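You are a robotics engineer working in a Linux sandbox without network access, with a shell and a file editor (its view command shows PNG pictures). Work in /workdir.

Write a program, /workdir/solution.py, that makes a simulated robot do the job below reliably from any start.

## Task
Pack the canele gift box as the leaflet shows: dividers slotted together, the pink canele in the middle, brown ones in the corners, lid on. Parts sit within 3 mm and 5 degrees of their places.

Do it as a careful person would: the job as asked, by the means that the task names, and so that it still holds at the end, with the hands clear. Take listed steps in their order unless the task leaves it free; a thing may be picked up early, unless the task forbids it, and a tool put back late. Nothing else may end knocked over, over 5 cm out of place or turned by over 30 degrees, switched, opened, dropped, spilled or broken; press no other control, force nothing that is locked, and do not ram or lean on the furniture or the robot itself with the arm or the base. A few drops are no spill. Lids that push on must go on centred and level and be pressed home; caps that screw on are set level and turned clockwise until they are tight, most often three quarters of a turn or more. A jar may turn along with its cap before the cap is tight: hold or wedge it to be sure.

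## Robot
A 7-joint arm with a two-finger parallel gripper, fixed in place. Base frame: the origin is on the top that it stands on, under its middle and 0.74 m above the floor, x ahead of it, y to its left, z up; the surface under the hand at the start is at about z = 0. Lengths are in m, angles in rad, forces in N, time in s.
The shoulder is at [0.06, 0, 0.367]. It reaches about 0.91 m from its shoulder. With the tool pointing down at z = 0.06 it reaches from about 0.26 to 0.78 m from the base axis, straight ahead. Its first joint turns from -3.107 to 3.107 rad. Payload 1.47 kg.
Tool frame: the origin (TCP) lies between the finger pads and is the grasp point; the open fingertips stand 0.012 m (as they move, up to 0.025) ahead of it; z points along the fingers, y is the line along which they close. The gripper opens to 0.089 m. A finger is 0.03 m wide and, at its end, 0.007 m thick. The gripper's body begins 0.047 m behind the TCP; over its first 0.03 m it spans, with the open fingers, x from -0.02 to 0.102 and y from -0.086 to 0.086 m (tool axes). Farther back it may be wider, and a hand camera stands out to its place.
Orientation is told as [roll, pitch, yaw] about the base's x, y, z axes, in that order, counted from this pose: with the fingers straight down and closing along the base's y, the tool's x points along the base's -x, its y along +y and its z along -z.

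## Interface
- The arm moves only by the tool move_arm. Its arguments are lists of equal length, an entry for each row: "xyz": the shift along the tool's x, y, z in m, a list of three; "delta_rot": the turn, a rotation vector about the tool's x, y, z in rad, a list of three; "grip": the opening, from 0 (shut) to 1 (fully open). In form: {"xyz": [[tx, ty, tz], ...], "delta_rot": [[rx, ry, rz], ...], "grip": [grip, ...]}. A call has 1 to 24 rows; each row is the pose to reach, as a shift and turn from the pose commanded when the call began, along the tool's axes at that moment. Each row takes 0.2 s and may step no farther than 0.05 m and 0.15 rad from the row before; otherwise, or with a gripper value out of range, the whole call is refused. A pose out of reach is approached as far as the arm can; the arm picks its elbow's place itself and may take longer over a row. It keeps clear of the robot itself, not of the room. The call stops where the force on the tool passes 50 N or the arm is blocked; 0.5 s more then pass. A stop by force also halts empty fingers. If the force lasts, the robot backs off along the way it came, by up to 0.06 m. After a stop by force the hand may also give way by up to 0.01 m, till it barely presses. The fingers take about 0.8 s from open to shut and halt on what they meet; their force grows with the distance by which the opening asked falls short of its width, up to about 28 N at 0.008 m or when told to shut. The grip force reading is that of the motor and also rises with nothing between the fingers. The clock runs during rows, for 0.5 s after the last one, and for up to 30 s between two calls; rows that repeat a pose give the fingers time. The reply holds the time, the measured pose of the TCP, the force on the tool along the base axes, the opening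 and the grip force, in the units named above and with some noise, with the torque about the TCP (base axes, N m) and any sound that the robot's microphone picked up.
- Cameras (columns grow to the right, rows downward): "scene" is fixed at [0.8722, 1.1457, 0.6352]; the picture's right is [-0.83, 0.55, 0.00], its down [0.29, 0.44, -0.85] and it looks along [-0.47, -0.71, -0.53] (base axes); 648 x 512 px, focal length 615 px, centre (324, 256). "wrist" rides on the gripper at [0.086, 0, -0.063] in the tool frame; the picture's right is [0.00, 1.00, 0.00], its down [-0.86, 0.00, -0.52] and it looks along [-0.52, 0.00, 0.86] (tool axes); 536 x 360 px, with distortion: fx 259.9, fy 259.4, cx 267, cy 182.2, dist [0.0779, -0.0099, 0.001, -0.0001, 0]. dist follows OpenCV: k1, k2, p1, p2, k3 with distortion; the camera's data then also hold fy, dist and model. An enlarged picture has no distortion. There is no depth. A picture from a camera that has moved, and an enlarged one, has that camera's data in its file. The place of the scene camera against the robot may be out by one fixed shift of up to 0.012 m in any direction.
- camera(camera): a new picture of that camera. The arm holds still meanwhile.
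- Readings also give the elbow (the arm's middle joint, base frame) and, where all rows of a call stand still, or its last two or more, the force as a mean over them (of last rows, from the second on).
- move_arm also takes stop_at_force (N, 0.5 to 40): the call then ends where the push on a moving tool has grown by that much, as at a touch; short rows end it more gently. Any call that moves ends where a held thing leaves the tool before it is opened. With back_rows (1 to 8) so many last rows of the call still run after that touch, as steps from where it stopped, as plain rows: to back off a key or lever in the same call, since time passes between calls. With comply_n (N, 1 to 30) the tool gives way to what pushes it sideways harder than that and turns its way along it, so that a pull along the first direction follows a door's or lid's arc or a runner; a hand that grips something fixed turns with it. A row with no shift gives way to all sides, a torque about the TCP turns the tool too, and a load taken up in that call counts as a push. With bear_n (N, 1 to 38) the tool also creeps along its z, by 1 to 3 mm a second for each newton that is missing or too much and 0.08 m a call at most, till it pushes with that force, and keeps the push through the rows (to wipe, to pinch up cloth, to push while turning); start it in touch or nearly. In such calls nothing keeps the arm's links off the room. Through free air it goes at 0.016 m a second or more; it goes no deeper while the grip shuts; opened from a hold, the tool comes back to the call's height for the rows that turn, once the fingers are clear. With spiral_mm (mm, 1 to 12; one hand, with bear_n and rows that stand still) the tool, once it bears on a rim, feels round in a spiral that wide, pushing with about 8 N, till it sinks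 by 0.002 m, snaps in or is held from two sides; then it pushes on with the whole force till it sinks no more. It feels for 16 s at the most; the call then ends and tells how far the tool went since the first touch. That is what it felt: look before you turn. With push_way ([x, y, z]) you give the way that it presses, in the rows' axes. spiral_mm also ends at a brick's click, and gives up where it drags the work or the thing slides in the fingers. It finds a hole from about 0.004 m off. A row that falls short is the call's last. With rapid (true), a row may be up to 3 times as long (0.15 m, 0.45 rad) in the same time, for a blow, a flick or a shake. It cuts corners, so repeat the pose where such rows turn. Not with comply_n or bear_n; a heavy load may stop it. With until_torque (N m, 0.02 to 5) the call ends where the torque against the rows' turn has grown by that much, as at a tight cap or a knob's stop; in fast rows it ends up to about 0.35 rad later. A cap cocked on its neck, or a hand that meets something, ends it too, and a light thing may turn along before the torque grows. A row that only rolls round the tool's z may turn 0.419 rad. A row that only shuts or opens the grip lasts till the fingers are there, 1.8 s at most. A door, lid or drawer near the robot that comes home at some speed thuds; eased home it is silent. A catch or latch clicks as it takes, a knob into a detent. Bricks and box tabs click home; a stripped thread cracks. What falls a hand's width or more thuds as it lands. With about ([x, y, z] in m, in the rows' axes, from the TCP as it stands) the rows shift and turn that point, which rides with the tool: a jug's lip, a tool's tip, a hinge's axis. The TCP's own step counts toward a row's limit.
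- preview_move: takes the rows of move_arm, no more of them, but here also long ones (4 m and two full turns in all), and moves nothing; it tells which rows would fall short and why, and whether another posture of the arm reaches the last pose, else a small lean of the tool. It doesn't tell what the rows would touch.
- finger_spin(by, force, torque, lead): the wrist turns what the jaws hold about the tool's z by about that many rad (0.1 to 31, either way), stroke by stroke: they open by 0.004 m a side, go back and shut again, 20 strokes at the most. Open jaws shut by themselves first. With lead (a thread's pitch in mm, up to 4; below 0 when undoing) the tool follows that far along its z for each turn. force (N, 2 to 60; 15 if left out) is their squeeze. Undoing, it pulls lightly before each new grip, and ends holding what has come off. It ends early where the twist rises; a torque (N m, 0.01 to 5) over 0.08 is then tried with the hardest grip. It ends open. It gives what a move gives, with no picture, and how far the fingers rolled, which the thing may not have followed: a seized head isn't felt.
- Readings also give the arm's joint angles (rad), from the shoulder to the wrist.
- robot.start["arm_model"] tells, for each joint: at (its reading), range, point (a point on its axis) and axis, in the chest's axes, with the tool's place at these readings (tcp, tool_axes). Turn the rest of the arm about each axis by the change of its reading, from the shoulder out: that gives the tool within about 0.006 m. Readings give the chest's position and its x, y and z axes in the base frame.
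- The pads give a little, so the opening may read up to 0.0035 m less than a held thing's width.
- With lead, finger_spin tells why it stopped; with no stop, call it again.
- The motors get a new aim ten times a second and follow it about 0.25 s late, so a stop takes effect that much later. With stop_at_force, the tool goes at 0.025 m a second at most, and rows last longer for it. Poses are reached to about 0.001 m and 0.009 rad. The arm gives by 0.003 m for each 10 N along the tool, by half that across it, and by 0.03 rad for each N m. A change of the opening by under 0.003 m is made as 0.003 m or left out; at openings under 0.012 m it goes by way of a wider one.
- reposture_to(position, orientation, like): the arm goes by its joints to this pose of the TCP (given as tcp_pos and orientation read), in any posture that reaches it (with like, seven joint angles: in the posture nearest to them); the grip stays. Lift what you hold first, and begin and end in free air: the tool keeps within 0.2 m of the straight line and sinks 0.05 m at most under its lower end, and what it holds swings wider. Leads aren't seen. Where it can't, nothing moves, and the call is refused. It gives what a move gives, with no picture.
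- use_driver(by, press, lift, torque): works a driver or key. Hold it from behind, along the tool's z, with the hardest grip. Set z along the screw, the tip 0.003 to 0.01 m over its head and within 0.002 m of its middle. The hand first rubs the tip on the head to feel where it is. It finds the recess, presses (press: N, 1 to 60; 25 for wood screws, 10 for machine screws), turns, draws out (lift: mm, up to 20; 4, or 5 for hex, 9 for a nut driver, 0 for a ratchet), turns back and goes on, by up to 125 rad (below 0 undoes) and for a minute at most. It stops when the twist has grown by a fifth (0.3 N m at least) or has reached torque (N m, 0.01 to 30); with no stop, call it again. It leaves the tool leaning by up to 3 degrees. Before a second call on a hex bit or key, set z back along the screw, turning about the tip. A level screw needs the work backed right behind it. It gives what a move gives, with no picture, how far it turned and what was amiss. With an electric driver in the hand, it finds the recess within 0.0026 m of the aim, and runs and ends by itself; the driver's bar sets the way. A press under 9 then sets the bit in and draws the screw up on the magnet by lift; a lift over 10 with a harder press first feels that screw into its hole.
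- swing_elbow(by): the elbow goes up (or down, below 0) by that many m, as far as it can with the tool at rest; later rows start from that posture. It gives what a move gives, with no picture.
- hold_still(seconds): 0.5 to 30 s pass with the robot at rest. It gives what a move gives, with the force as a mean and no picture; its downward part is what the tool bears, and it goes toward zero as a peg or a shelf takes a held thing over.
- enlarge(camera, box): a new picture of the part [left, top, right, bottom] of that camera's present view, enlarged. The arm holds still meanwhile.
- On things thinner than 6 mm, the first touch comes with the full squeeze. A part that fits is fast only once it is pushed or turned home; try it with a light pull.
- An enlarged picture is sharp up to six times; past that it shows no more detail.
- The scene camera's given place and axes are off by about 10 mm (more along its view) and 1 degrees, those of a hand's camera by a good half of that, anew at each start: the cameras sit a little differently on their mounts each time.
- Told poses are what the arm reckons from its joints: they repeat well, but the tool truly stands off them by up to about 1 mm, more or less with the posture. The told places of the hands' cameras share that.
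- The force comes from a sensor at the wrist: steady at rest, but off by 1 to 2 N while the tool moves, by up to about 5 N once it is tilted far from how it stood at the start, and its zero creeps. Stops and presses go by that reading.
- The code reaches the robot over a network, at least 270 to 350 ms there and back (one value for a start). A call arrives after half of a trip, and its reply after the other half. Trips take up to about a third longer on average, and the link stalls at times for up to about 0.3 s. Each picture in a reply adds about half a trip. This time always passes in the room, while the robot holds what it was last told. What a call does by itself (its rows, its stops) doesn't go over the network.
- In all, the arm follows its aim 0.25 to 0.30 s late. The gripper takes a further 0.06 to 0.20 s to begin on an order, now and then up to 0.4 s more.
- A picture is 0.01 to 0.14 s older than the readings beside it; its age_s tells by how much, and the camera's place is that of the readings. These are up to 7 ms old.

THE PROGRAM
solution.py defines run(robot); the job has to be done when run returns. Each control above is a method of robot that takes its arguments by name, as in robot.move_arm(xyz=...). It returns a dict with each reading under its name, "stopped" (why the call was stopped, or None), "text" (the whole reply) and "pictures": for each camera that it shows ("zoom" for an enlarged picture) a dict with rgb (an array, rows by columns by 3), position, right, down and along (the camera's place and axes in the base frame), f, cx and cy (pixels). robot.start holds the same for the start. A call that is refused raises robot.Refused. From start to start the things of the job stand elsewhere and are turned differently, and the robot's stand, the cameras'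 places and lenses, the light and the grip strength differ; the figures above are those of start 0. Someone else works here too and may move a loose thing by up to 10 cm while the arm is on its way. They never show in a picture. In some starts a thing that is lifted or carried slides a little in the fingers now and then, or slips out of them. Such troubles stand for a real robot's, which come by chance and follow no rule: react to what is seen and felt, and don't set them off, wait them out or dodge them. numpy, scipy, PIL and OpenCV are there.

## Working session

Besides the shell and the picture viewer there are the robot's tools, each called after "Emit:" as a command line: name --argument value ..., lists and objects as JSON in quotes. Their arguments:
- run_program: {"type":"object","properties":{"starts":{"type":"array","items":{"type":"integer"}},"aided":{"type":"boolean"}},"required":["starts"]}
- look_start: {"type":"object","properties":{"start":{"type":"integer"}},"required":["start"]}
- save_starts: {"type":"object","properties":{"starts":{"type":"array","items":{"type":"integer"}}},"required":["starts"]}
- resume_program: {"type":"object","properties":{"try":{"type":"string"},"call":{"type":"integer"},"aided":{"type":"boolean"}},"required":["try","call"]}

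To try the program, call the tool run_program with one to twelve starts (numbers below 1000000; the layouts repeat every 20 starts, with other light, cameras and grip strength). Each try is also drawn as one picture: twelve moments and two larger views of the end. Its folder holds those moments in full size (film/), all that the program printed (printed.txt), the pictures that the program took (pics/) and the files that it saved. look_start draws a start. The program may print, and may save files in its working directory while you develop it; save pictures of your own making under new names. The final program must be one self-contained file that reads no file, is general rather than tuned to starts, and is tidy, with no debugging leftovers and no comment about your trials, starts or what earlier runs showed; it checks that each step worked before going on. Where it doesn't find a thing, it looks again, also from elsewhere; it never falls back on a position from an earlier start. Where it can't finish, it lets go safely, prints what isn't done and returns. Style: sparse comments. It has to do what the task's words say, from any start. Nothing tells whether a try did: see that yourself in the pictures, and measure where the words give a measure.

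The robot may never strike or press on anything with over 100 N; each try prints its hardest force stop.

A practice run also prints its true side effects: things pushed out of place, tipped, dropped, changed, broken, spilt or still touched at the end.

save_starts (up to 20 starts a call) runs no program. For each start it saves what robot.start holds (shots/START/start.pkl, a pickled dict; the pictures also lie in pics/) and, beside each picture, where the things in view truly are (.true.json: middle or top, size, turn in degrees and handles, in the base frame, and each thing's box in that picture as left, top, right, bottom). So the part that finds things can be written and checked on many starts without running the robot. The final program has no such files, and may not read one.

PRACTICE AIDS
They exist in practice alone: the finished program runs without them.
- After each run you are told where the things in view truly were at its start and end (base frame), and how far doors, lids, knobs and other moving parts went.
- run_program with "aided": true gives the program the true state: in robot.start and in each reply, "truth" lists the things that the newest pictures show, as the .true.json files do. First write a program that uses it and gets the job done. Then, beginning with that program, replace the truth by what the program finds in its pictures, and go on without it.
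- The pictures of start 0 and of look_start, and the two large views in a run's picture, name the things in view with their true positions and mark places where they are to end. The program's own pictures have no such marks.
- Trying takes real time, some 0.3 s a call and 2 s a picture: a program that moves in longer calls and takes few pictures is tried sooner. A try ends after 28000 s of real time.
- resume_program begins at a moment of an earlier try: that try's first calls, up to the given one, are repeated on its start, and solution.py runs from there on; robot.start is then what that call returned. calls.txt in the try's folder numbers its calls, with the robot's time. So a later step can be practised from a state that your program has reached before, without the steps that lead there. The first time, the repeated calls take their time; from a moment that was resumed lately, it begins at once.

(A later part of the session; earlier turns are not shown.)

```bash
cd /workdir && cat src/c_task.py
```

```text
# ---------------------------------------------------------------- the job

# Places in the box, whose x points away from the leaflet
DIVIDER_PLACES = [("white", upright(x * SLOT, 0, BOX_FLOOR, QUARTER)) for x in (-1, 1)] \
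    + [("red", upright(0, y * SLOT, BOX_FLOOR)) for y in (-1, 1)]
CANELE_PLACES = [(colour, upright(x * CELL, y * CELL, BOX_FLOOR)) for colour, cells in (
    ("pink", [(0, 0)]), ("green", [(0, 1), (1, 0), (-1, 0), (0, -1)]),
    ("brown", [(1, 1), (-1, 1), (1, -1), (-1, -1)])) for x, y in cells]

# A fallen divider is laid across a corner of the box, where a finger gets under it.
ON_ITS_FACE = frame((0, DIVIDER_HIGH / 2, 0), (QUARTER, 0, 0))
ACROSS_CORNER = upright(0.04, -0.04, BOX_RIM + DIVIDER_THICK / 2, QUARTER / 2)

CANELE_HOLD = 0.0275  # the pads begin here, so that they stay above the dividers
CANELE_OPENING = 0.043
PINCH = {"pink": 0.0291, "green": 0.0297, "brown": 0.0297}
STOUTER = 0.004  # a canele's foot and its length, against its top
ALL_ROUND = np.radians(np.arange(-165, 166, 15))
TRIES = 7


def canele_grasp(pose, facing, tilt):
    """The hand with the top of the canele between its pads."""
    hand = hand_at(apply(pose, (0, 0, CANELE_HOLD)), facing, tilt)
    lean = lean_in(between(hand, pose))
    return hand @ frame((0.015 * np.clip(lean / 0.9, -1, 1), 0, 0.006 * ramp(abs(lean), 0.6, 1.2) - fingertip(0.036)))


def lean_in(held):
    """How far a held thing's axis is turned from the fingers' roots toward the camera."""
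    return np.arctan2(held[0, 2], -held[2, 2])


def setting_down(held, spot, facing, tilt):
    """The hand's pose with the held canele resting on the spot."""
    hand = hand_at((0, 0, 0), facing, tilt)
    foot = apply(hand @ held, CANELE_POINTS)[:, 2].min() - CANELE_PROFILE[0][1]
    return frame(spot - np.r_[apply(hand, held[:3, 3])[:2], foot]) @ hand


def knob_grasp(lid, facing, tilt):
    """The hand with the lower corner of its pads just over the lid, beside the knob's axis."""
    facing -= yaw_of(lid)
    corner = (0, 0, LID_TOP + 0.003) - heading(facing) * (0.015 - 0.014 * tilt)
    return lid @ hand_at(corner, facing, tilt) @ frame((0.015, 0, -fingertip(0.024)))


class Packer:
    def __init__(self, robot):
        self.robot = robot
        self.arm = Arm(robot)
        self.lens = Lens()
        self.wrist = robot.start["pictures"]["wrist"]
        self.camera_in_hand = between(self.arm.pose, View(self.wrist, self.lens).told)
        self.box = self.leaflet = self.lid_first_seen = None
        self.last_seen = {}
        self.approached = []
        self.caneles = []
        self.vacated = []
        self.slotted = []
        self.packed = {}
        self.disturbed = False
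        self.way_back = []
        self.in_doubt = False

    # ------------------------------------------------------------ looking

    def look(self, points=None):
        """A wrist picture, enlarged to these points."""
        size = np.array(self.wrist["rgb"].shape[1::-1], float)
        corner, extent = np.zeros(2), size
        if points is not None:
            local = apply(np.linalg.inv(self.arm.pose @ self.camera_in_hand @ self.lens.mount), points)
            pixels = self.wrist["f"] * local[:, :2] / local[:, 2:] + (self.wrist["cx"], self.wrist["cy"])
            pixels = np.clip(pixels, 0, size)
            extent = size * np.clip(1.08 * (np.ptp(pixels, axis=0) / size).max(), 0.2, 1)
            corner = np.clip((pixels.min(0) + pixels.max(0) - extent) / 2, 0, size - extent)
        box = [int(round(v)) for v in np.r_[corner, corner + extent]]
        view = View(self.robot.enlarge(camera="wrist", box=box)["pictures"]["zoom"], self.lens)
        for side in (-1, 1):
            view = view.without(finger_points(self.arm.width, side), self.arm.pose)
        return view

    def look_at(self, pose, half, high):
        return self.look(pose[:3, 3] + corners((-half, half), (-half, half), (0, high)))

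    @property
    def outward(self):
        return yaw_of(self.box)

    def overview(self, spot):
        spot = polar(max(radius_of(spot), 0.3), bearing(spot))
        excess = radius_of(spot) - 0.62
        facing = self.outward if excess < 0 else bearing(spot)
        hands = [vantage(spot, 0.34, way, 0.26 + np.clip(2 * excess, 0, 0.5) - less)
                 for less in (0, 0.15) for way in (facing, bearing(spot))]
        self.arm.rise(0.1)
        self.arm.travel(min(hands, key=self.arm.chain.strain), FULL_OPENING)
        return self.look()

    def behind_leaflet(self, pose):
        if self.leaflet is None:
            return False
        x, y = between(self.leaflet, pose)[:2, 3]
        return x < 0.012 and abs(y) < LEAFLET_HALF + 0.02

    def in_box(self, pose, margin=0.0):
        return abs(between(self.box, pose)[:2, 3]).max() < BOX_OUTER + margin

    def search(self, kind, spotted):
        """Looks where things of this kind were last seen, then all along the table."""
        def visits(pose):
            return sum(apart(pose, earlier) < 0.015 for earlier in self.approached)

        spots = [apply(self.box, (x, y, 0)) for x in (0, 0.12) for y in (0.22, -0.22, 0.42, -0.42, 0)]
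        spots = [spot for spot in spots if radius_of(spot) < 0.9]
        if kind in self.last_seen:
            near = self.last_seen[kind]
            spots = [near] + sorted(spots, key=lambda spot: np.linalg.norm(spot - near))
        found = []
        for spot in spots:
            found += [pose for pose in spotted(self.overview(spot), spot) if not self.behind_leaflet(pose)]
            if found and min(map(visits, found)) < 3:
                break
        if not found:
            raise Trouble(f"no {kind} is to be seen")
        self.approached.append(min(found, key=visits))
        return self.approached[-1]

    # ------------------------------------------------------------ room

    def clearance(self, hand, opening, caneles=()):
        """How near the arm comes to the table, the leaflet and these caneles."""
        points, thickness = arm_points(hand, opening)
        z = points[:, 2]
        gaps = [z]
        if self.leaflet is not None:
            x, y, _ = apply(np.linalg.inv(self.leaflet), points).T
            gaps.append(np.max([x * np.cos(LEAFLET_LEAN) + z * np.sin(LEAFLET_LEAN),
                                abs(y) - LEAFLET_HALF, z - LEAFLET_HIGH], 0))
        for pose in caneles:
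            gaps.append(np.maximum(np.linalg.norm(points[:, :2] - pose[:2, 3], axis=1) - 0.019, z - 0.048))
        return (np.min(gaps, 0) - thickness).min()

    def sunk_in_box(self, hand):
        """How far the open fingers at this pose reach under the top of the box and its dividers."""
        points = apply(np.linalg.inv(self.box), arm_points(hand, CANELE_OPENING)[0])
        depths = BOX_RIM + 1.5 * MM - points[abs(points[:, :2]).max(1) < BOX_OUTER + MM, 2]
        return depths.max(initial=0.0)

    def choose(self, hands, room, caneles=(), lift=0.0):
        """Of these hand poses, one that has room and is in easy reach, also when lifted."""
        bounds = [min(self.clearance(hand, CANELE_OPENING, caneles), room) - 0.001 * abs(wrap(yaw_of(hand) - self.outward))
                  for hand in hands]
        best, merit = None, -np.inf
        for bound, hand in sorted(zip(bounds, hands), key=lambda pair: -pair[0]):
            if bound > merit and self.clearance(hand, CANELE_OPENING) > 0:
                strain = max(self.arm.chain.strain(hand), self.arm.chain.strain(raised(hand, lift)))
                if strain < 1 and bound - 0.004 * strain > merit:
                    best, merit = hand, bound - 0.004 * strain
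        if best is None:
            raise OutOfReach("the arm does not get there")
        return best

    def turn_to(self, spot, distance, tilts, facings):
        hands = [vantage(spot, distance, facing, tilt) for tilt in tilts for facing in facings]
        self.arm.travel(self.choose(hands, 0.02), CANELE_OPENING)

    def look_closely(self, pose, distance, tilts, facings):
        self.turn_to(pose[:3, 3], distance, tilts, facings)
        return self.look_at(pose, 0.034, CANELE_HIGH)

    def look_down_on(self, pose):
        return self.look_closely(pose, 0.19, [0.35], self.outward + ALL_ROUND)

    def past_obstacles(self, view, pose):
        """The view without the walls, dividers and caneles that stand in front of this pose."""
        for side in (self.box, self.box @ upright(0, 0, 0, QUARTER)):
            eye, thing = between(side, view.camera)[0, 3], between(side, pose)[0, 3]
            for x in (-BOX_INNER - 0.002, -SLOT, SLOT, BOX_INNER + 0.002):
                if (eye - x) * (thing - x) < 0 and self.in_box(pose, 0.03):
                    view = view.without(corners((x - 0.003, x + 0.003), (-BOX_OUTER, BOX_OUTER), (0, BOX_RIM)), side)
        for other in self.others(pose):
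            if apart(other, view.camera) < apart(pose, view.camera):
                view = view.without(CANELE_POINTS, other)
        return view

    # ------------------------------------------------------------ the box

    def spot_box(self, view, centre, span):
        fits = recognise(view, BOX, centre, span, ROUGH, (-0.02, -0.01, 0, 0.01, 0.02), 1.5 * MM, 2)
        return fits[0].pose if fits and fits[0].match > 0.8 and fits[0].count > 30 else None

    def find_box(self):
        scene = self.robot.start["pictures"]["scene"]
        middle = bearing(np.array(scene["position"]) - np.array(scene["along"]) * scene["position"][2] / scene["along"][2])
        self.arm.rise(0.36)
        for radius in (0.52, 0.62):
            for facing in middle + np.array([0, -0.45, 0.45, -0.9, 0.9]):
                spot = polar(radius, facing)
                self.arm.take_posture(vantage(spot, 0.45, facing, 0.26))
                box = self.spot_box(self.look(), spot, 0.3)
                if box is not None:
                    self.take_box_pose(box, facing)
                    return
        raise Trouble("the box is not to be seen")

    def take_box_pose(self, pose, outward):
        self.box = upright(*pose[:2, 3], 0, outward + wrap(yaw_of(pose) - outward, QUARTER))

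    def get_bearings(self):
        """Finds the box and the leaflet, and calibrates the camera on the box from several sides."""
        self.lens.mount = np.eye(4)
        self.find_box()
        for facing in self.outward + np.array([0, -1, 1]) * QUARTER:
            self.arm.travel(vantage(self.box[:3, 3], 0.42, facing, 0.1), FULL_OPENING)
            wide = self.look()
            self.leaflet = find_leaflet(wide, self.box)
            if self.leaflet is not None:
                self.take_box_pose(self.box, yaw_of(self.leaflet))
                break
        views, poses = [], []
        for turn, ahead, aside, height in ((-1, 0.03, -0.03, 0.17), (0, 0.04, 0.06, 0.2), (1, 0.03, 0.03, 0.17),
                                           (0, 0.025, 0.035, 0.11), (0, 0.025, -0.035, 0.11)):
            side = self.box @ upright(0, 0, 0, turn * QUARTER)
            self.arm.travel(hand_at(apply(side, (ahead, aside, height)), yaw_of(side)), FULL_OPENING)
            views.append(self.look_at(self.box, 0.115, BOX_RIM))
            poses.append(self.spot_box(views[-1], self.box[:2, 3], 0.04))
            if poses[-1] is None:
                raise Trouble("the box is no longer where it was")
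        box, match = calibrate(views, poses)
        if match < 0.7:
            raise Trouble("the pictures of the box do not agree")
        self.take_box_pose(box, self.outward)
        steps = np.linspace(-0.05, 0.05, 11)
        pixels = views[1].project(corners(steps, steps, [BOX_FLOOR]), self.box)[0]
        self.lens.tint = np.array([np.nanmedian(views[1].sample(views[1].chroma[..., k], pixels)) for k in (0, 1)])
        wide.classify()
        self.leaflet = find_leaflet(wide, self.box) if self.leaflet is not None else None
        for kind, model in (("divider", DIVIDERS["red"]), ("canele", CANELES["green"])):
            for pose in scan(wide, model, self.box[:2, 3], 0.35, STAND_TOP, 1):
                self.last_seen[kind] = pose[:3, 3]

    def track_box(self, view):
        """Updates the box's pose from this picture; tells whether it showed the box."""
        found = fit([view], BOX, self.box, STANDING, (0.004, 0.002, 0.0015), 0.7 * MM)
        if found.match < 0.55 or found.doubt[:2].max() > 0.5 * MM:
            fits = recognise(view, BOX, self.box[:2, 3], 0.14, STANDING, tolerance=0.7 * MM, most=5)
            if not fits or fits[0].match < 0.65 or fits[0].count < 20 or fits[0].doubt[:2].max() > 0.5 * MM:
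                return False
            found = fits[0]
        self.disturbed |= bool(self.packed) and apart(found.pose, self.box) > 0.005
        self.take_box_pose(found.pose, self.outward)
        return True

    def inspect(self):
        """A picture of the box from straight above."""
        self.arm.rise(0.1)
        for distance, half in ((0.28, 0.115), (0.4, 0.25), (0.28, 0.115), (0.34, 0.25), (0.28, 0.115)):
            self.arm.travel(vantage(self.box[:3, 3], distance, self.outward, 0.35), FULL_OPENING)
            before = self.box
            view = self.look_at(self.box, half, CANELE_HIGH)
            if self.track_box(view) and apart(before, self.box) < 0.015 and half < 0.2:
                return view
        raise Trouble("the box is not to be seen")

    def line_up(self, hover):
        """Goes to hover(), a pose over the box, until a picture from there confirms the box's place."""
        for _ in range(4):
            self.arm.move(hover(), 0.03, eased=True)
            before = self.box
            if not self.track_box(self.look()):
                self.arm.move(hand_at(apply(self.box, (0.06, 0, 0.22)), self.outward), 0.03, eased=True)
                if not self.track_box(self.look()):
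                    break
                if apart(before, self.box) < 0.002:
                    self.arm.move(hover(), 0.03, eased=True)
                    return
            elif apart(before, self.box) < 0.01:
                return
        raise Trouble("the box is not to be seen")

    # ------------------------------------------------------------ dividers

    def handy(self, pose):
        """The divider's pose, with the end that suits the wrist as its x."""
        return min((pose, pose @ upright(0, 0, 0, np.pi)),
                   key=lambda p: abs(wrap(yaw_of(p) - (self.outward + wrap(bearing(p[:3, 3]) - self.outward) / 2))))

    def spot_dividers(self, view, spot, colour, models):
        """Those of this colour that are not packed yet."""
        lids = scan(view, LID, spot, 0.3, most=1)
        packed = [self.box @ place for kind, place in self.slotted if kind == colour]
        found = []
        for pose in (pose for model in models for pose in scan(view, model[colour], spot, 0.2, STAND_TOP)):
            ribbon = any(apart(pose, lid) < LID_HALF for lid in lids)
            offsets = [between(other, pose) for other in found + packed]
            repeat = any(abs(offset[1, 3]) < 0.014 and abs(offset[1, 0]) < 0.15 for offset in offsets)
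< truncated lines 301-570 >
...  topsy = tilt_of(pose) > 2.0
        upper = pose @ frame((0, 0, CANELE_HIGH), (np.pi, 0, 0)) if topsy else pose
        lean, towards = tilt_of(upper), np.arctan2(upper[1, 2], upper[0, 2])
        facings = ALL_ROUND if lean < 0.15 else [towards] if lean > 0.6 and not topsy else [towards, towards + np.pi]
        hands = [canele_grasp(upper, facing, tilt) for tilt in (-0.35, -0.2, 0, 0.2) for facing in facings]
        hands = [hand for hand in hands if self.arm.chain.strain(hand) < 0.9]
        sunk = [self.sunk_in_box(hand) for hand in hands]
        if hands and (min(sunk) < 0.003 or lean < 1.1):
            hands = [raised(hand, depth) for hand, depth in zip(hands, sunk) if depth < max(min(sunk), 0.002) + MM]
            held = self.take_canele(pose, self.choose(hands, 0.004, others, 0.07), PINCH[colour] + topsy * STOUTER)
            # It comes upright by itself from half a radian.
            lean = wrap(lean_in(held) - 1) + 1
            return held, 0.75 if topsy else np.clip(lean - np.clip(lean - 0.35, 0, 0.45), -0.35, 1.1)
        middle = apply(pose, (0, 0, CANELE_HIGH / 2)) + (0, 0, fingertip(0.036))
        hands = [hand_at(middle, towards + turn) for turn in (-QUARTER, QUARTER)]
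        hand = self.choose([raised(hand, self.sunk_in_box(hand)) for hand in hands], 0.004, others, 0.07)
        return self.take_canele(pose, hand, PINCH[colour] + STOUTER), 0.0

    def move_canele(self, colour, pose):
        """Moves one that cannot be taken from above to a free spot, as upright as the hand can turn it."""
        others = self.others(pose)
        # Only where a canele has been is there sure to be something under it.
        spots = [spot + shift for shift in [0, *ring(0.015, 0, 6)] for spot in self.vacated + [pose[:3, 3]]]
        spots = [spot for spot in spots if radius_of(spot) > 0.25 and not self.in_box(frame(spot), 0.05)
                 and all(apart(frame(spot), other) > 0.055 for other in others)][:4]
        if not spots:
            raise Trouble("there is no room to set the canele down")
        held, tilt = self.take_any_way(colour, pose)
        self.arm.rise(self.arm.height + 0.07, 0.01)
        # A hand that leans far has to point back and aside, or the wrist flips and the elbow swings down.
        turns = (-2.3, -2.0, -1.7, 1.7, 2.0, 2.3) if tilt > 0.36 else ALL_ROUND
        goal = self.choose([setting_down(held, spot, bearing(spot) + turn, tilt) for spot in spots for turn in turns],
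                           0.04, others, 0.07)
        upright_hand = hand_at(goal[:3, 3] + (0, 0, 0.08), yaw_of(goal))
        self.arm.travel(upright_hand)
        self.arm.travel(raised(goal, 0.06))
        self.arm.move(raised(goal, 0.02), 0.01)
        self.set_canele(goal)
        self.arm.rise(goal[2, 3] + 0.06)
        self.arm.travel(upright_hand)
        return upright(*apply(goal @ held, (0, 0, 0.01))[:2], STAND_TOP)

    def fetch_canele(self, colour):
        """Takes a canele of this colour from above and returns its pose in the hand."""
        pose = self.stray_canele(colour) if self.in_doubt else None
        if pose is None:
            pose = self.search("canele", lambda view, spot: self.spot_caneles(view, spot, colour))
        else:
            self.spot_caneles(self.overview(self.last_seen["canele"]), self.last_seen["canele"], colour)
        for _ in range(5):
            pose = self.locate_canele(colour, pose)
            hand = None
            if tilt_of(pose) == 0:
                with suppress(OutOfReach):
                    hand = self.choose([canele_grasp(pose, facing, 0) for facing in self.outward + ALL_ROUND],
                                       0.008, self.others(pose), 0.05)
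            if hand is not None:
                held = self.take_canele(pose, hand, PINCH[colour])
                if not self.in_box(pose):
                    self.vacated.append(pose[:3, 3])
                    self.last_seen["canele"] = np.mean(self.vacated, 0)
                self.arm.rise(0.11, 0.01)
                return held
            pose = self.move_canele(colour, pose)
        raise Trouble(f"the {colour} canele does not stand where it can be taken")

    def canele_home(self, place, held):
        return setting_down(held, (self.box @ place)[:3, 3], self.outward, 0)

    def canele_in_cell(self, colour, place):
        """Where the canele stands in this cell, or None."""
        for _ in range(2):
            before = self.box
            self.arm.rise(0.09)
            view = self.look_down_on(self.box @ place)
            self.inspect()
            if apart(before, self.box) < 0.003:
                break
        cell, model = self.box @ place, CANELES_IN_SHADE[colour]
        poses = scan(view, model._replace(probes=model.probes[:3]), cell[:2, 3], 0.012, BOX_FLOOR, 1)
        if not poses:
            return None
        found = max((fit([view], model, guess, SLIDING, tolerance=MM) for guess in (cell, poses[0])),
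                    key=lambda found: found.match)
        return found.pose if found.match > 0.58 else None

    def pack_canele(self, number):
        colour, place = CANELE_PLACES[number]
        self.packed.pop(number, None)
        pose = self.canele_in_cell(colour, place) if self.in_doubt else None
        if pose is None:
            held = self.fetch_canele(colour)
            over = upright(max(place[0, 3], 0.02), place[1, 3], BOX_FLOOR + 0.055)
            self.line_up(lambda: self.canele_home(over, held))
            goal = self.canele_home(place, held)
            self.arm.move(raised(goal, 0.045), 0.02, eased=True)
            if not self.arm.holding:
                raise Trouble("the canele is not in the fingers")
            self.set_canele(goal)
            pose = self.canele_in_cell(colour, place)
        for limit in (0.0018, 0.002, 0.0022, 0.0025):
            if pose is None:
                break
            if apart(pose, self.box @ place) < limit:
                self.packed[number] = colour, place
                return
            held = self.take_canele(pose, canele_grasp(pose, self.outward, 0), PINCH[colour])
            self.arm.rise(self.arm.height + 0.005, 0.002)
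            self.set_canele(self.canele_home(place, held))
            pose = self.canele_in_cell(colour, place)
        raise Trouble(f"the {colour} canele does not stand in the middle of its cell")

    def check_caneles(self):
        """Goes over the cells once more if anything may have upset them."""
        view = self.inspect()
        self.in_doubt = True
        for number, (colour, place) in enumerate(CANELE_PLACES):
            if self.disturbed or not view.share(colour, ring(0.009, 0.034, 12), self.box @ place) > 0.5:
                self.pack_canele(number)
        self.disturbed = False

    # ------------------------------------------------------------ the lid

    def lid_home(self, held):
        """The hand's pose with the lid on the box, from the side that leaves the arm most room."""
        hands = [self.box @ upright(0, 0, BOX_FLOOR, k * QUARTER) @ np.linalg.inv(held) for k in range(4)]
        return max(hands, key=lambda hand: min(self.clearance(hand, 0.04), 0.04) - 0.02 * abs(wrist_turn(hand))
                   - 0.02 * self.arm.chain.strain(raised(hand, 0.05)))

    def spot_lids(self, view, spot):
        fits = [fit_lid(view, guess) for z in (0, 0.025) for guess in scan(view, LID, spot, 0.25, z, 2)]
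        return [found.pose for found in sorted(fits, key=lambda found: -found.count) if found.match > 0.6]

    def draw_lid_in(self, lid):
        """Slides a lid that lies out of reach back the way it was moved, or toward the arm."""
        way = self.lid_first_seen[:3, 3] - lid[:3, 3]
        way = 0.03 * -heading(bearing(lid[:3, 3])) if np.linalg.norm(way) < 0.03 else way * min(1, 0.06 / np.linalg.norm(way))
        inward = -heading(bearing(lid[:3, 3]))
        edge = (LID_HALF - 0.02) / abs(inward @ lid[:3, :3]).max()
        hand = hand_at(lid[:3, 3] + edge * inward + (0, 0, LID_TOP), bearing(lid[:3, 3]), 0.8) @ frame((0.015, 0, -fingertip(0)))
        self.arm.sweep(raised(hand, -0.004), way, 0.002)

    def take_lid(self, lid):
        """Takes it by the knob and returns its pose in the hand."""
        def merit(choice):
            hand = knob_grasp(lid, *choice)
            room = min(self.clearance(pose, 0.04) for pose in (hand, self.lid_home(between(hand, lid))))
            strain = max(self.arm.chain.strain(raised(hand, z)) for z in (0, 0.07))
            return min(room, 0.04) - 0.02 * abs(choice[0] - radial) - 0.03 * choice[1] - 0.03 * strain - (strain > 1)

        radial = bearing(lid[:3, 3])
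        turns = (-0.4, -0.2, 0, 0.2, 0.4) if radius_of(lid[:3, 3]) > 0.6 else np.arange(-1.8, 1.9, 0.3)
        facing, tilt = max(((radial + turn, tilt) for turn in turns for tilt in (0.65, 0.8, 0.9, 1.0)), key=merit)
        if self.lid_first_seen is None:
            self.lid_first_seen = lid
        if merit((facing, tilt)) < -1 and radius_of(lid[:3, 3]) > 0.6:
            self.draw_lid_in(lid)
            raise Trouble("the lid is out of reach")
        self.arm.travel(knob_grasp(lid, facing, tilt) @ frame((0.02, 0, -0.05)), 0.06)
        found = fit_lid(self.look(), lid)
        if found.match < 0.55:
            raise Trouble("the lid is no longer there")
        hand = knob_grasp(found.pose, facing, tilt)
        self.arm.move(raised(hand, 0.03), opening=0.045)
        if self.arm.move(hand, 0.004, touch=5):
            raise Trouble("the fingers met something beside the knob")
        self.way_back = [self.arm.aim]
        self.arm.grip(0)
        if not 0.017 < self.arm.width < 0.03:
            raise Trouble("the fingers missed the knob")
        held = between(self.arm.pose, found.pose)
        self.arm.move(raised(self.arm.aim, 0.07), 0.015)
        return held

    def carry_lid(self, held):
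        """Brings it to the box without passing over the leaflet's foot."""
        x, y = between(self.box, self.arm.pose @ held)[:2, 3]
        stations = [frame(self.box[:3, :3] @ (0.0, np.sign(y) * 0.2, 0.1)) @ self.lid_home(held)]
        if x < 0:
            stations.insert(0, frame(self.box[:3, :3] @ (-x, np.sign(y) * 0.7 * x, 0)) @ self.arm.aim)
        for station in stations:
            self.arm.move(station, 0.025, eased=True)
            self.way_back.append(station)

    def lid_in_hand(self, held):
        found = fit([self.look()], LID, self.arm.pose @ held, (0.005, 0.005, 0.005, 0.05, 0.05, 0.05), tolerance=0.8 * MM)
        if found.match < 0.45:
            raise Trouble("the lid is not in the fingers as it was")
        return between(self.arm.pose, found.pose)

    def release_lid(self):
        self.arm.grip(0.045)
        self.arm.move(raised(self.arm.aim, 0.04), 0.015)

    def lower_lid(self, held):
        for x, y in ((0, 0), (1, 0), (-1, 0), (0, 1), (0, -1), (0, 0)):
            self.arm.move(raised(self.lid_home(held), 0.05), 0.025, eased=True)
            held = self.lid_in_hand(held)
            goal = frame(self.box[:3, :3] @ (x * 1.3 * MM, y * 1.3 * MM, 0)) @ self.lid_home(held)
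            self.arm.move(raised(goal, 0.044), 0.01)
            if self.arm.move(raised(goal, 0.018), 1.3 * MM, touch=3):
                if self.arm.height > goal[2, 3] + 0.031:
                    raise Trouble("the lid met something above the box")
            else:
                self.arm.move(raised(goal, -0.004), 0.002, touch=8)
                if self.arm.height < goal[2, 3] + 0.004:
                    self.release_lid()
                    return
        raise Trouble("the lid does not go on")

    def lay_lid_aside(self, lid):
        """Puts it on the caneles' empty board."""
        held = self.lid_in_hand(self.take_lid(lid))
        x, y, _ = np.mean(self.vacated[:len(CANELE_PLACES)], 0)
        goal = self.choose([upright(x, y, STAND_TOP, yaw) @ np.linalg.inv(held) for yaw in ALL_ROUND], 0.04, lift=0.09)
        self.arm.move(raised(goal, 0.09), 0.025, eased=True)
        self.arm.move(raised(goal, 0.01), 0.01)
        self.arm.move(raised(goal, -0.012), 0.002, touch=4)
        self.release_lid()
        self.last_seen["lid"] = np.array([x, y, 0])

    def lid_sits(self):
        self.arm.rise(0.12)
        self.arm.travel(vantage(self.box[:3, 3], 0.33, self.outward, 0.35), FULL_OPENING)
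        view = self.look_at(self.box, 0.125, 0.07)
        fits = recognise(view, LID, self.box[:2, 3], 0.05, TILTED, (BOX_FLOOR, 0.02, BOX_RIM), most=1)
        return fits and fits[0].match > 0.6 and abs(fits[0].pose[2, 3] - BOX_FLOOR) < 0.0025 and tilt_of(fits[0].pose) < 0.035

    def pack_lid(self):
        if self.in_doubt:
            if self.lid_sits():
                return
            lid = self.search("lid", self.spot_lids)
            if lid[2, 3] != 0 and self.in_box(lid, 0.11):
                self.lay_lid_aside(lid)
            self.check_caneles()
        held = self.take_lid(self.search("lid", self.spot_lids))
        self.carry_lid(held)
        self.lower_lid(self.lid_in_hand(held))
        if not self.lid_sits():
            raise Trouble("the lid is not home")

    # ------------------------------------------------------------ all of it

    def let_go(self):
        """Puts back what is in the fingers and lifts the hand."""
        if self.arm.holding and self.way_back:
            taken_at = self.way_back[0]
            with suppress(Trouble):
                self.arm.rise(taken_at[2, 3] + 0.06, 0.01)
                for station in self.way_back[:0:-1] + [raised(taken_at, 0.06)]:
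                    self.arm.move(station, 0.025, eased=True)
                self.arm.move(taken_at, 0.002, touch=3)
        with suppress(Trouble):
            self.arm.grip(min(self.arm.width + 0.012, FULL_OPENING))
            self.arm.rise(0.12)

    def persist(self, step, *args):
        for attempt in range(TRIES):
            self.in_doubt = attempt > 0
            try:
                return step(*args)
            except (Trouble, self.robot.Refused):
                self.disturbed |= bool(self.packed) and self.in_box(self.arm.pose, 0.12)
                self.let_go()
                if attempt == TRIES - 1:
                    raise


def run(robot):
    packer = Packer(robot)
    steps = [("finding the box", packer.get_bearings, ())]
    steps += [(f"a {place[0]} divider", packer.pack_divider, place) for place in DIVIDER_PLACES]
    steps += [(f"a {place[0]} canele", packer.pack_canele, (k,)) for k, place in enumerate(CANELE_PLACES)]
    steps += [("the check of the caneles", packer.check_caneles, ()), ("the lid", packer.pack_lid, ())]
    for number, (_, step, args) in enumerate(steps):
        try:
            packer.persist(step, *args)
        except (Trouble, robot.Refused) as trouble:
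            print(f"Stopped, as {trouble}. Not done: {', '.join(name for name, _, _ in steps[number:])}.")
            return
    print("The gift box is packed.")
```

```bash
cd /workdir && sed -n 298,572p src/c_task.py
```

```text
            ribbon = any(apart(pose, lid) < LID_HALF for lid in lids)
            offsets = [between(other, pose) for other in found + packed]
            repeat = any(abs(offset[1, 3]) < 0.014 and abs(offset[1, 0]) < 0.15 for offset in offsets)
            if not (ribbon or repeat or self.behind_leaflet(pose)):
                found.append(pose)
        return found

    def racked_dividers(self, view, spot, colour):
        return [pose for pose in self.spot_dividers(view, spot, colour, [DIVIDERS]) if not self.in_box(pose)
                and fit([view], DIVIDERS[colour], pose, STANDING, (0.004, 0.002), MM).match > 0.3]

    def divider_grasp(self, pose):
        """The hand in the divider's axes: the camera sees past its end, and the fingers lean where it is far away."""
        overhang = max(DIVIDER_HALF + 0.005 - (self.camera_in_hand @ self.lens.mount)[0, 3], 0)
        grasps = [hand_at((overhang, 0, DIVIDER_HIGH / 2 + 0.015 * tilt), 0, tilt) @ frame((0, 0, -fingertip(0)))
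                  for tilt in (0, 0.1, 0.2, 0.3, 0.4)]
        return min(grasps, key=lambda grasp: self.arm.chain.strain(pose @ grasp))

    def fetch_divider(self, colour):
        """Takes a divider of this colour and returns its pose in the hand."""
        model = DIVIDERS[colour]
        pose = self.handy(self.search("divider", lambda view, spot: self.racked_dividers(view, spot, colour)))
        for _ in range(3):
            self.arm.travel(pose @ frame((0.012, 0, 0.052)) @ self.divider_grasp(pose), 0.018)
            view = self.look(apply(pose, corners((-0.09, 0.1), (-0.02, 0.02), (0, DIVIDER_HIGH))))
            poses = scan(view, model, pose[:2, 3], 0.012, STAND_TOP, 1)
            if not poses:
                raise Trouble(f"the {colour} divider is no longer there")
            found = fit([view], model, self.handy(poses[0]), (0, 0.005, 0, 0, 0, 0.05), (0.005, 0.003, 0.0015))
            aside, pose = abs(between(pose, found.pose)[1, 3]), end_on(view, colour, found.pose)
            if pose is None:
                break
            if aside < 0.003 and found.match > 0.35:
                self.last_seen["divider"] = pose[:3, 3]
                self.last_seen["loose divider"] = (pose[:3, 3] + self.box[:3, 3]) / 2
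                self.last_seen.setdefault("lid", self.box[:3, 3] + 2 * (pose[:3, 3] - self.box[:3, 3]))
                return self.take_divider(pose)
        raise Trouble(f"the {colour} divider is not clearly seen")

    def take_divider(self, pose, opening=0.018, dip=0.0):
        """Takes it by its faces. With dip, the fingers come in that much lower and lift it into the pose."""
        grasp = self.divider_grasp(pose)
        self.arm.move(raised(pose @ frame((0, 0, 0.022 + dip)) @ grasp, -dip), opening=opening)
        if self.arm.move(raised(pose @ grasp, -dip), 0.004, touch=5):
            raise Blocked("the fingers met something beside the divider")
        self.arm.rise(self.arm.aim[2, 3] + dip, 0.003)
        self.way_back = [self.arm.aim]
        self.arm.grip(0)
        if not 0.0015 < self.arm.width < 0.006:
            raise Trouble("the fingers missed the divider")
        held = np.linalg.inv(grasp)
        held[[0, 2], 3] = between(self.arm.pose, pose)[[0, 2], 3]
        self.arm.rise(0.09, 0.012)
        return held

    def locate_divider(self, colour):
        """The loose one that is nearest to the box, however it lies."""
        def nearest(view, spot):
            poses = self.spot_dividers(view, spot, colour, [LYING_DIVIDERS, DIVIDERS])
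            return sorted(poses, key=lambda pose: apart(pose, self.box))[:1]

        self.inspect()
        guess = self.search("loose divider", nearest)
        views = []
        for aside in (-0.075, 0, 0.075):
            self.turn_to(apply(guess, (0, aside, 0)), 0.25, [0.35], self.outward + ALL_ROUND)
            views.append(self.look_at(guess, 0.1, DIVIDER_HIGH))
        found = fit_divider(views, colour, guess)
        self.last_seen["loose divider"] = found.pose[:3, 3]
        if found.match < 0.6:
            raise Trouble(f"the {colour} divider is not clearly seen")
        return found.pose

    def take_upright(self, pose):
        pose = self.handy(pose)
        self.arm.travel(raised(pose @ self.divider_grasp(pose), 0.05), 0.009)
        try:
            return self.take_divider(pose, 0.009)
        except Blocked:
            if not self.in_box(pose):
                self.arm.rise(0.09, 0.01)
                side = self.box @ upright(0, 0, 0, QUARTER * (1 + np.sign(between(self.box, pose)[1, 3])))
                inside = hand_at(apply(side, (0, 0.066, BOX_RIM - 0.01 + fingertip(0))), self.outward)
                self.arm.sweep(inside, 0.028 * side[:3, 1])
            raise

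    def lay_across_corner(self, face, along):
        """Takes a lying divider by its long edges, that far from its middle."""
        def strain(option):
            grasp, rest = option
            return max(self.arm.chain.strain(pose @ grasp) for pose in (face, raised(face, 0.06), rest))

        # Taken from the other end, it has to go by way of the next corner.
        options = [(hand_at((along, 0, -DIVIDER_THICK / 2 - MM + 0.012 * abs(tilt)), 2 * turn, tilt) @ frame((0, 0, -fingertip(0.03))),
                    self.box @ upright(0, 0, 0, turn) @ ACROSS_CORNER) for turn in (0, QUARTER) for tilt in (0, 0.15, -0.15, 0.3, -0.3)]
        grasp, rest = min(options, key=lambda option: max(strain(option), 0.8))
        hand = face @ grasp
        self.arm.travel(raised(hand @ frame((0, 0, -0.01)), 0.04), 0.033)
        if not self.arm.move(hand @ frame((0, 0, -0.01)), 0.003, touch=3) and self.arm.move(hand, 0.0015, touch=3):
            self.arm.move(raised(self.arm.aim, MM / 2))
        if self.arm.height > hand[2, 3] + 0.004:
            raise Blocked("the fingers met something beside the divider")
        self.way_back = [self.arm.aim]
        self.arm.grip(DIVIDER_HIGH - 0.004)
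        if not self.arm.holding:
            raise Blocked("the fingers missed the divider's edges")
        self.arm.rise(0.1, 0.01)
        self.last_seen["loose divider"] = self.box[:3, 3]
        self.arm.travel(raised(rest @ grasp, 0.03))
        self.arm.move(raised(rest @ grasp, -0.002), 0.002, touch=3)
        self.arm.grip(0.034)

    def fetch_lying(self, face):
        """Brings it across the corner, or first pushes an end of it out from between the box and the rack."""
        beside = apply(np.linalg.inv(face), [self.box[:3, 3], self.last_seen["divider"]])[:, 0]
        short, way = min((max(way * beside) + 0.045, way) for way in (-1, 1))
        try:
            self.lay_across_corner(face, 0.068 * way if short < 0.005 else 0)
        except Blocked:
            if self.in_box(face) or short < -0.03:
                raise
            self.arm.rise(0.09, 0.01)
            behind = apply(face, (-way * (DIVIDER_HALF + 0.02), -0.006 * face[2, 1], -0.002))
            self.arm.sweep(self.choose([hand_at(behind + (0, 0, fingertip(0)), yaw_of(face) + turn) for turn in (0, np.pi)], 0),
                           way * face[:3, 0] * np.clip(short + 0.01, 0.025, 0.055))

    def recover_divider(self, colour):
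        """Takes a divider that may have fallen and returns its pose in the hand."""
        for _ in range(6):
            pose = self.locate_divider(colour)
            if tilt_of(pose) < LEANING:
                return self.take_upright(pose)
            face = pose @ upright(0, 0, 0, np.pi * (pose[2, 1] < 0)) @ np.linalg.inv(ON_ITS_FACE)
            if abs(face[2, 1]) < 0.21:
                face = face @ frame(turn=(-face[2, 1], 0, 0))
            offset = between(self.box @ ACROSS_CORNER, face)
            if np.linalg.norm(offset[:3, 3]) < 0.01 and np.linalg.norm(turn_of(offset)) < 0.25:
                pose = face @ ON_ITS_FACE @ frame(turn=(-QUARTER / 2, 0, 0))
                self.arm.travel(raised(pose @ self.divider_grasp(pose), 0.05), 0.027)
                return self.take_divider(pose, 0.027, 0.013)
            self.fetch_lying(face)
        raise Trouble(f"the {colour} divider does not lie where it can be taken")

    def divider_in_hand(self, colour, held):
        """The pads centre it, so only its place along them is searched widely."""
        pose = self.arm.pose @ held
        view = self.look(apply(pose, corners((0.02, 0.1), (-0.01, 0.01), (0, DIVIDER_HIGH))))
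        found = fit([view], DIVIDERS[colour], pose, (0, 0.0005, 0, 0, 0, 0.008), [MM, MM])
        pose = end_on(view, colour, found.pose)
        if found.match < 0.35 or pose is None:
            raise Trouble("the divider is not in the fingers as it was")
        return between(self.arm.pose, pose)

    def insert_divider(self, colour, place, held):
        """Lets it into its slots and tells whether it was felt to reach the floor."""
        def home():
            return self.handy(self.box @ place) @ np.linalg.inv(held)

        for offsets in (((0, 0), (1, 0), (-1, 0), (0, 1), (0, -1)), ((0, 0), (1, 1), (1, -1), (-1, 1), (-1, -1)),
                        ((0, 0), (2, 0), (-2, 0), (3, 0), (-3, 0))):
            self.line_up(lambda: raised(home() @ frame((0.02, 0, 0)), 0.06))
            held = self.divider_in_hand(colour, held)
            goal = home()
            self.arm.move(raised(goal, 0.036), 0.02)
            for x, y in offsets:
                aim = goal @ frame((x * 1.2 * MM, y * 1.2 * MM, 0))
                if not self.arm.move(raised(aim, 0.016), 1.3 * MM, touch=3):
                    touched = self.arm.move(raised(aim, -0.003), 0.002, touch=5)
                    short = self.arm.height - goal[2, 3]
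                    if short < 0.018:  # it is between its ribs and finds the notches best when it is let go
                        self.arm.grip(0.013)
                        return touched and short < 1.5 * MM
                self.arm.rise(goal[2, 3] + 0.03, 0.005)
        raise Trouble("the divider does not go in")

    def press_divider(self, place):
        """Presses on it and tells whether it is down."""
        top = self.handy(self.box @ place) @ frame((0, 0, DIVIDER_HIGH + fingertip(0))) @ FINGERS_DOWN
        self.arm.move(raised(top, 0.025), opening=0)
        self.arm.move(raised(top, -0.002), 0.002, touch=8)
        down = self.arm.height < top[2, 3] + 0.0025
        self.arm.rise(0.09)
        return down

    def divider_sits(self, colour, place):
        view = self.inspect()
        found = fit([view], DIVIDERS[colour], self.box @ place, (0.001, 0.003, 0, 0, 0, 0.02), (0.003, 0.0015), MM)
        hue = DIVIDERS[colour].probes[0][0]
        ends = [view.share(hue, corners(np.linspace(x, x + 0.03, 7), [0], [DIVIDER_HIGH - MM]), found.pose) for x in (-0.07, 0.04)]
        return found.match > 0.35 and min(ends) > 0.4 and apart(found.pose, self.box @ place) < 0.003

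    def pack_divider(self, colour, place):
        if not (self.in_doubt and self.divider_sits(colour, place) and self.press_divider(place)):
            held = self.recover_divider(colour) if self.in_doubt else self.fetch_divider(colour)
            down = self.insert_divider(colour, place, held)
            if not (self.divider_sits(colour, place) and (down or self.press_divider(place))):
                raise Trouble("the divider is not down in its slots")
        self.slotted.append((colour, place))

    # ------------------------------------------------------------ caneles

    def spot_caneles(self, view, spot, colour):
        seen = [(kind, pose) for kind, model in CANELES.items() for pose in scan(view, model, spot, 0.25, STAND_TOP)]
        self.caneles = [pose for _, pose in seen if not self.in_box(pose)]
        loose = [pose for kind, pose in seen if kind == colour and not self.in_box(pose)
                 and fit([view], CANELES[kind], pose, SLIDING, (0.005, 0.003), 1.5 * MM).match > 0.35]
        return sorted(loose, key=lambda pose: apart(pose, self.box))

    def stray_canele(self, colour):
        """Where a canele of this colour is in the box, other than one that is packed, or None."""
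        done = [self.box @ place for kind, place in self.packed.values() if kind == colour]
        for pose in scan(self.inspect(), CANELES[colour], self.box[:2, 3], 0.1, 0.016):
            if self.in_box(pose, 0.005) and all(apart(pose, cell) > 0.014 for cell in done):
                return pose
        return None

    def others(self, pose):
        packed = [self.box @ place for _, place in self.packed.values()]
        return [other for other in self.caneles + packed if apart(other, pose) > 0.025]

    def locate_canele(self, colour, guess):
        """Its pose from close pictures, exactly upright if it stands."""
        inside = self.in_box(guess)
        model = (CANELES_IN_SHADE if inside else CANELES)[colour]
        views = [self.look_down_on(guess)]
        poses = scan(views[0], model, guess[:2, 3], 0.02, guess[2, 3], 1)
        if not poses:
            raise Trouble(f"the {colour} canele is no longer there")
        guess = poses[0]
        views.append(self.past_obstacles(self.look_closely(guess, 0.16, (-0.2, -0.35), self.outward + ALL_ROUND), guess))
        rough = max((fit(views, model, raised(guess, z), (0.01, 0.01, 0.01, 0, 0, 0), (0.01, 0.005, 0.002), 0.9 * MM)
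                     for z in (0, -0.01, 0.012, 0.024)), key=lambda found: found.match).pose
        leaning = fit(views, model, rough, (0.005, 0.005, 0.005, 0.2, 0.2, 0), tolerance=0.9 * MM)
        level = BOX_FLOOR if inside else min((0.0, STAND_TOP), key=lambda z: abs(z - rough[2, 3]))
        standing = fit(views, model, upright(*rough[:2, 3], level), SLIDING, tolerance=0.9 * MM)
        if standing.match > 0.6 and tilt_of(leaning.pose) < 0.14:
            return standing.pose
        facings = yaw_of(self.arm.aim) + np.array([-1.6, -1.1, 1.1, 1.6])
        views.append(self.past_obstacles(self.look_closely(rough, 0.18, (-0.2, -0.35), facings), rough))
        middle = frame((0, 0, CANELE_HIGH / 2))
        turns = [lean * heading(k * np.pi / 4) for lean in (0.5, QUARTER, np.pi - 0.5) for k in range(8)]
        fits = [fit(views, model, rough @ middle @ frame(turn=turn) @ np.linalg.inv(middle),
                    (0.008, 0.008, 0.008, 0.3, 0.3, 0), tolerance=0.9 * MM) for turn in turns + [(0, 0, 0), (np.pi, 0, 0)]]
        best = max(fits, key=lambda found: found.match)
        if best.match < 0.45:
            raise Trouble(f"the {colour} canele is not clearly seen")
        return best.pose

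    def take_canele(self, pose, hand, pinch):
        """Closes on it and returns its pose in the hand."""
        self.arm.move(raised(hand, 0.016 + 0.025 * np.sin(tilt_of(pose))), 0.03, opening=CANELE_OPENING)
        self.arm.move(hand, 0.002, touch=3)
        if self.arm.height > hand[2, 3] + (0.005 if tilt_of(pose) > 0 else 0.002):
            raise Trouble("the fingers met something beside the canele")
        self.way_back = [self.arm.aim]
        self.arm.grip(pinch)
        if not self.arm.holding:
            raise Trouble("the fingers missed the canele")
        held = between(self.arm.pose, pose)
        held[1, 3] -= apply(held, (0, 0, CANELE_HIGH / 2))[1]
        return held

    def set_canele(self, goal):
        if self.arm.move(raised(goal, 0.005), 0.003, touch=3) and self.arm.height > goal[2, 3] + 0.014:
            raise Trouble("the canele met something on its way down")
        self.arm.move(raised(goal, -0.3 * MM), 0.7 * MM, touch=2.5)
        self.arm.grip(CANELE_OPENING - 0.002)
        self.arm.rise(goal[2, 3] + 0.02, 0.005)

    def take_any_way(self, colour, pose):
        """Takes a canele by its upper end or else, if it lies, by both ends. Returns also the tilt that rights it."""
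        others = self.others(pose)
        topsy = tilt_of(pose) > 2.0
        upper = pose @ frame((0, 0, CANELE_HIGH), (np.pi, 0, 0)) if topsy else pose
        lean, towards = tilt_of(upper), np.arctan2(upper[1, 2], upper[0, 2])
```

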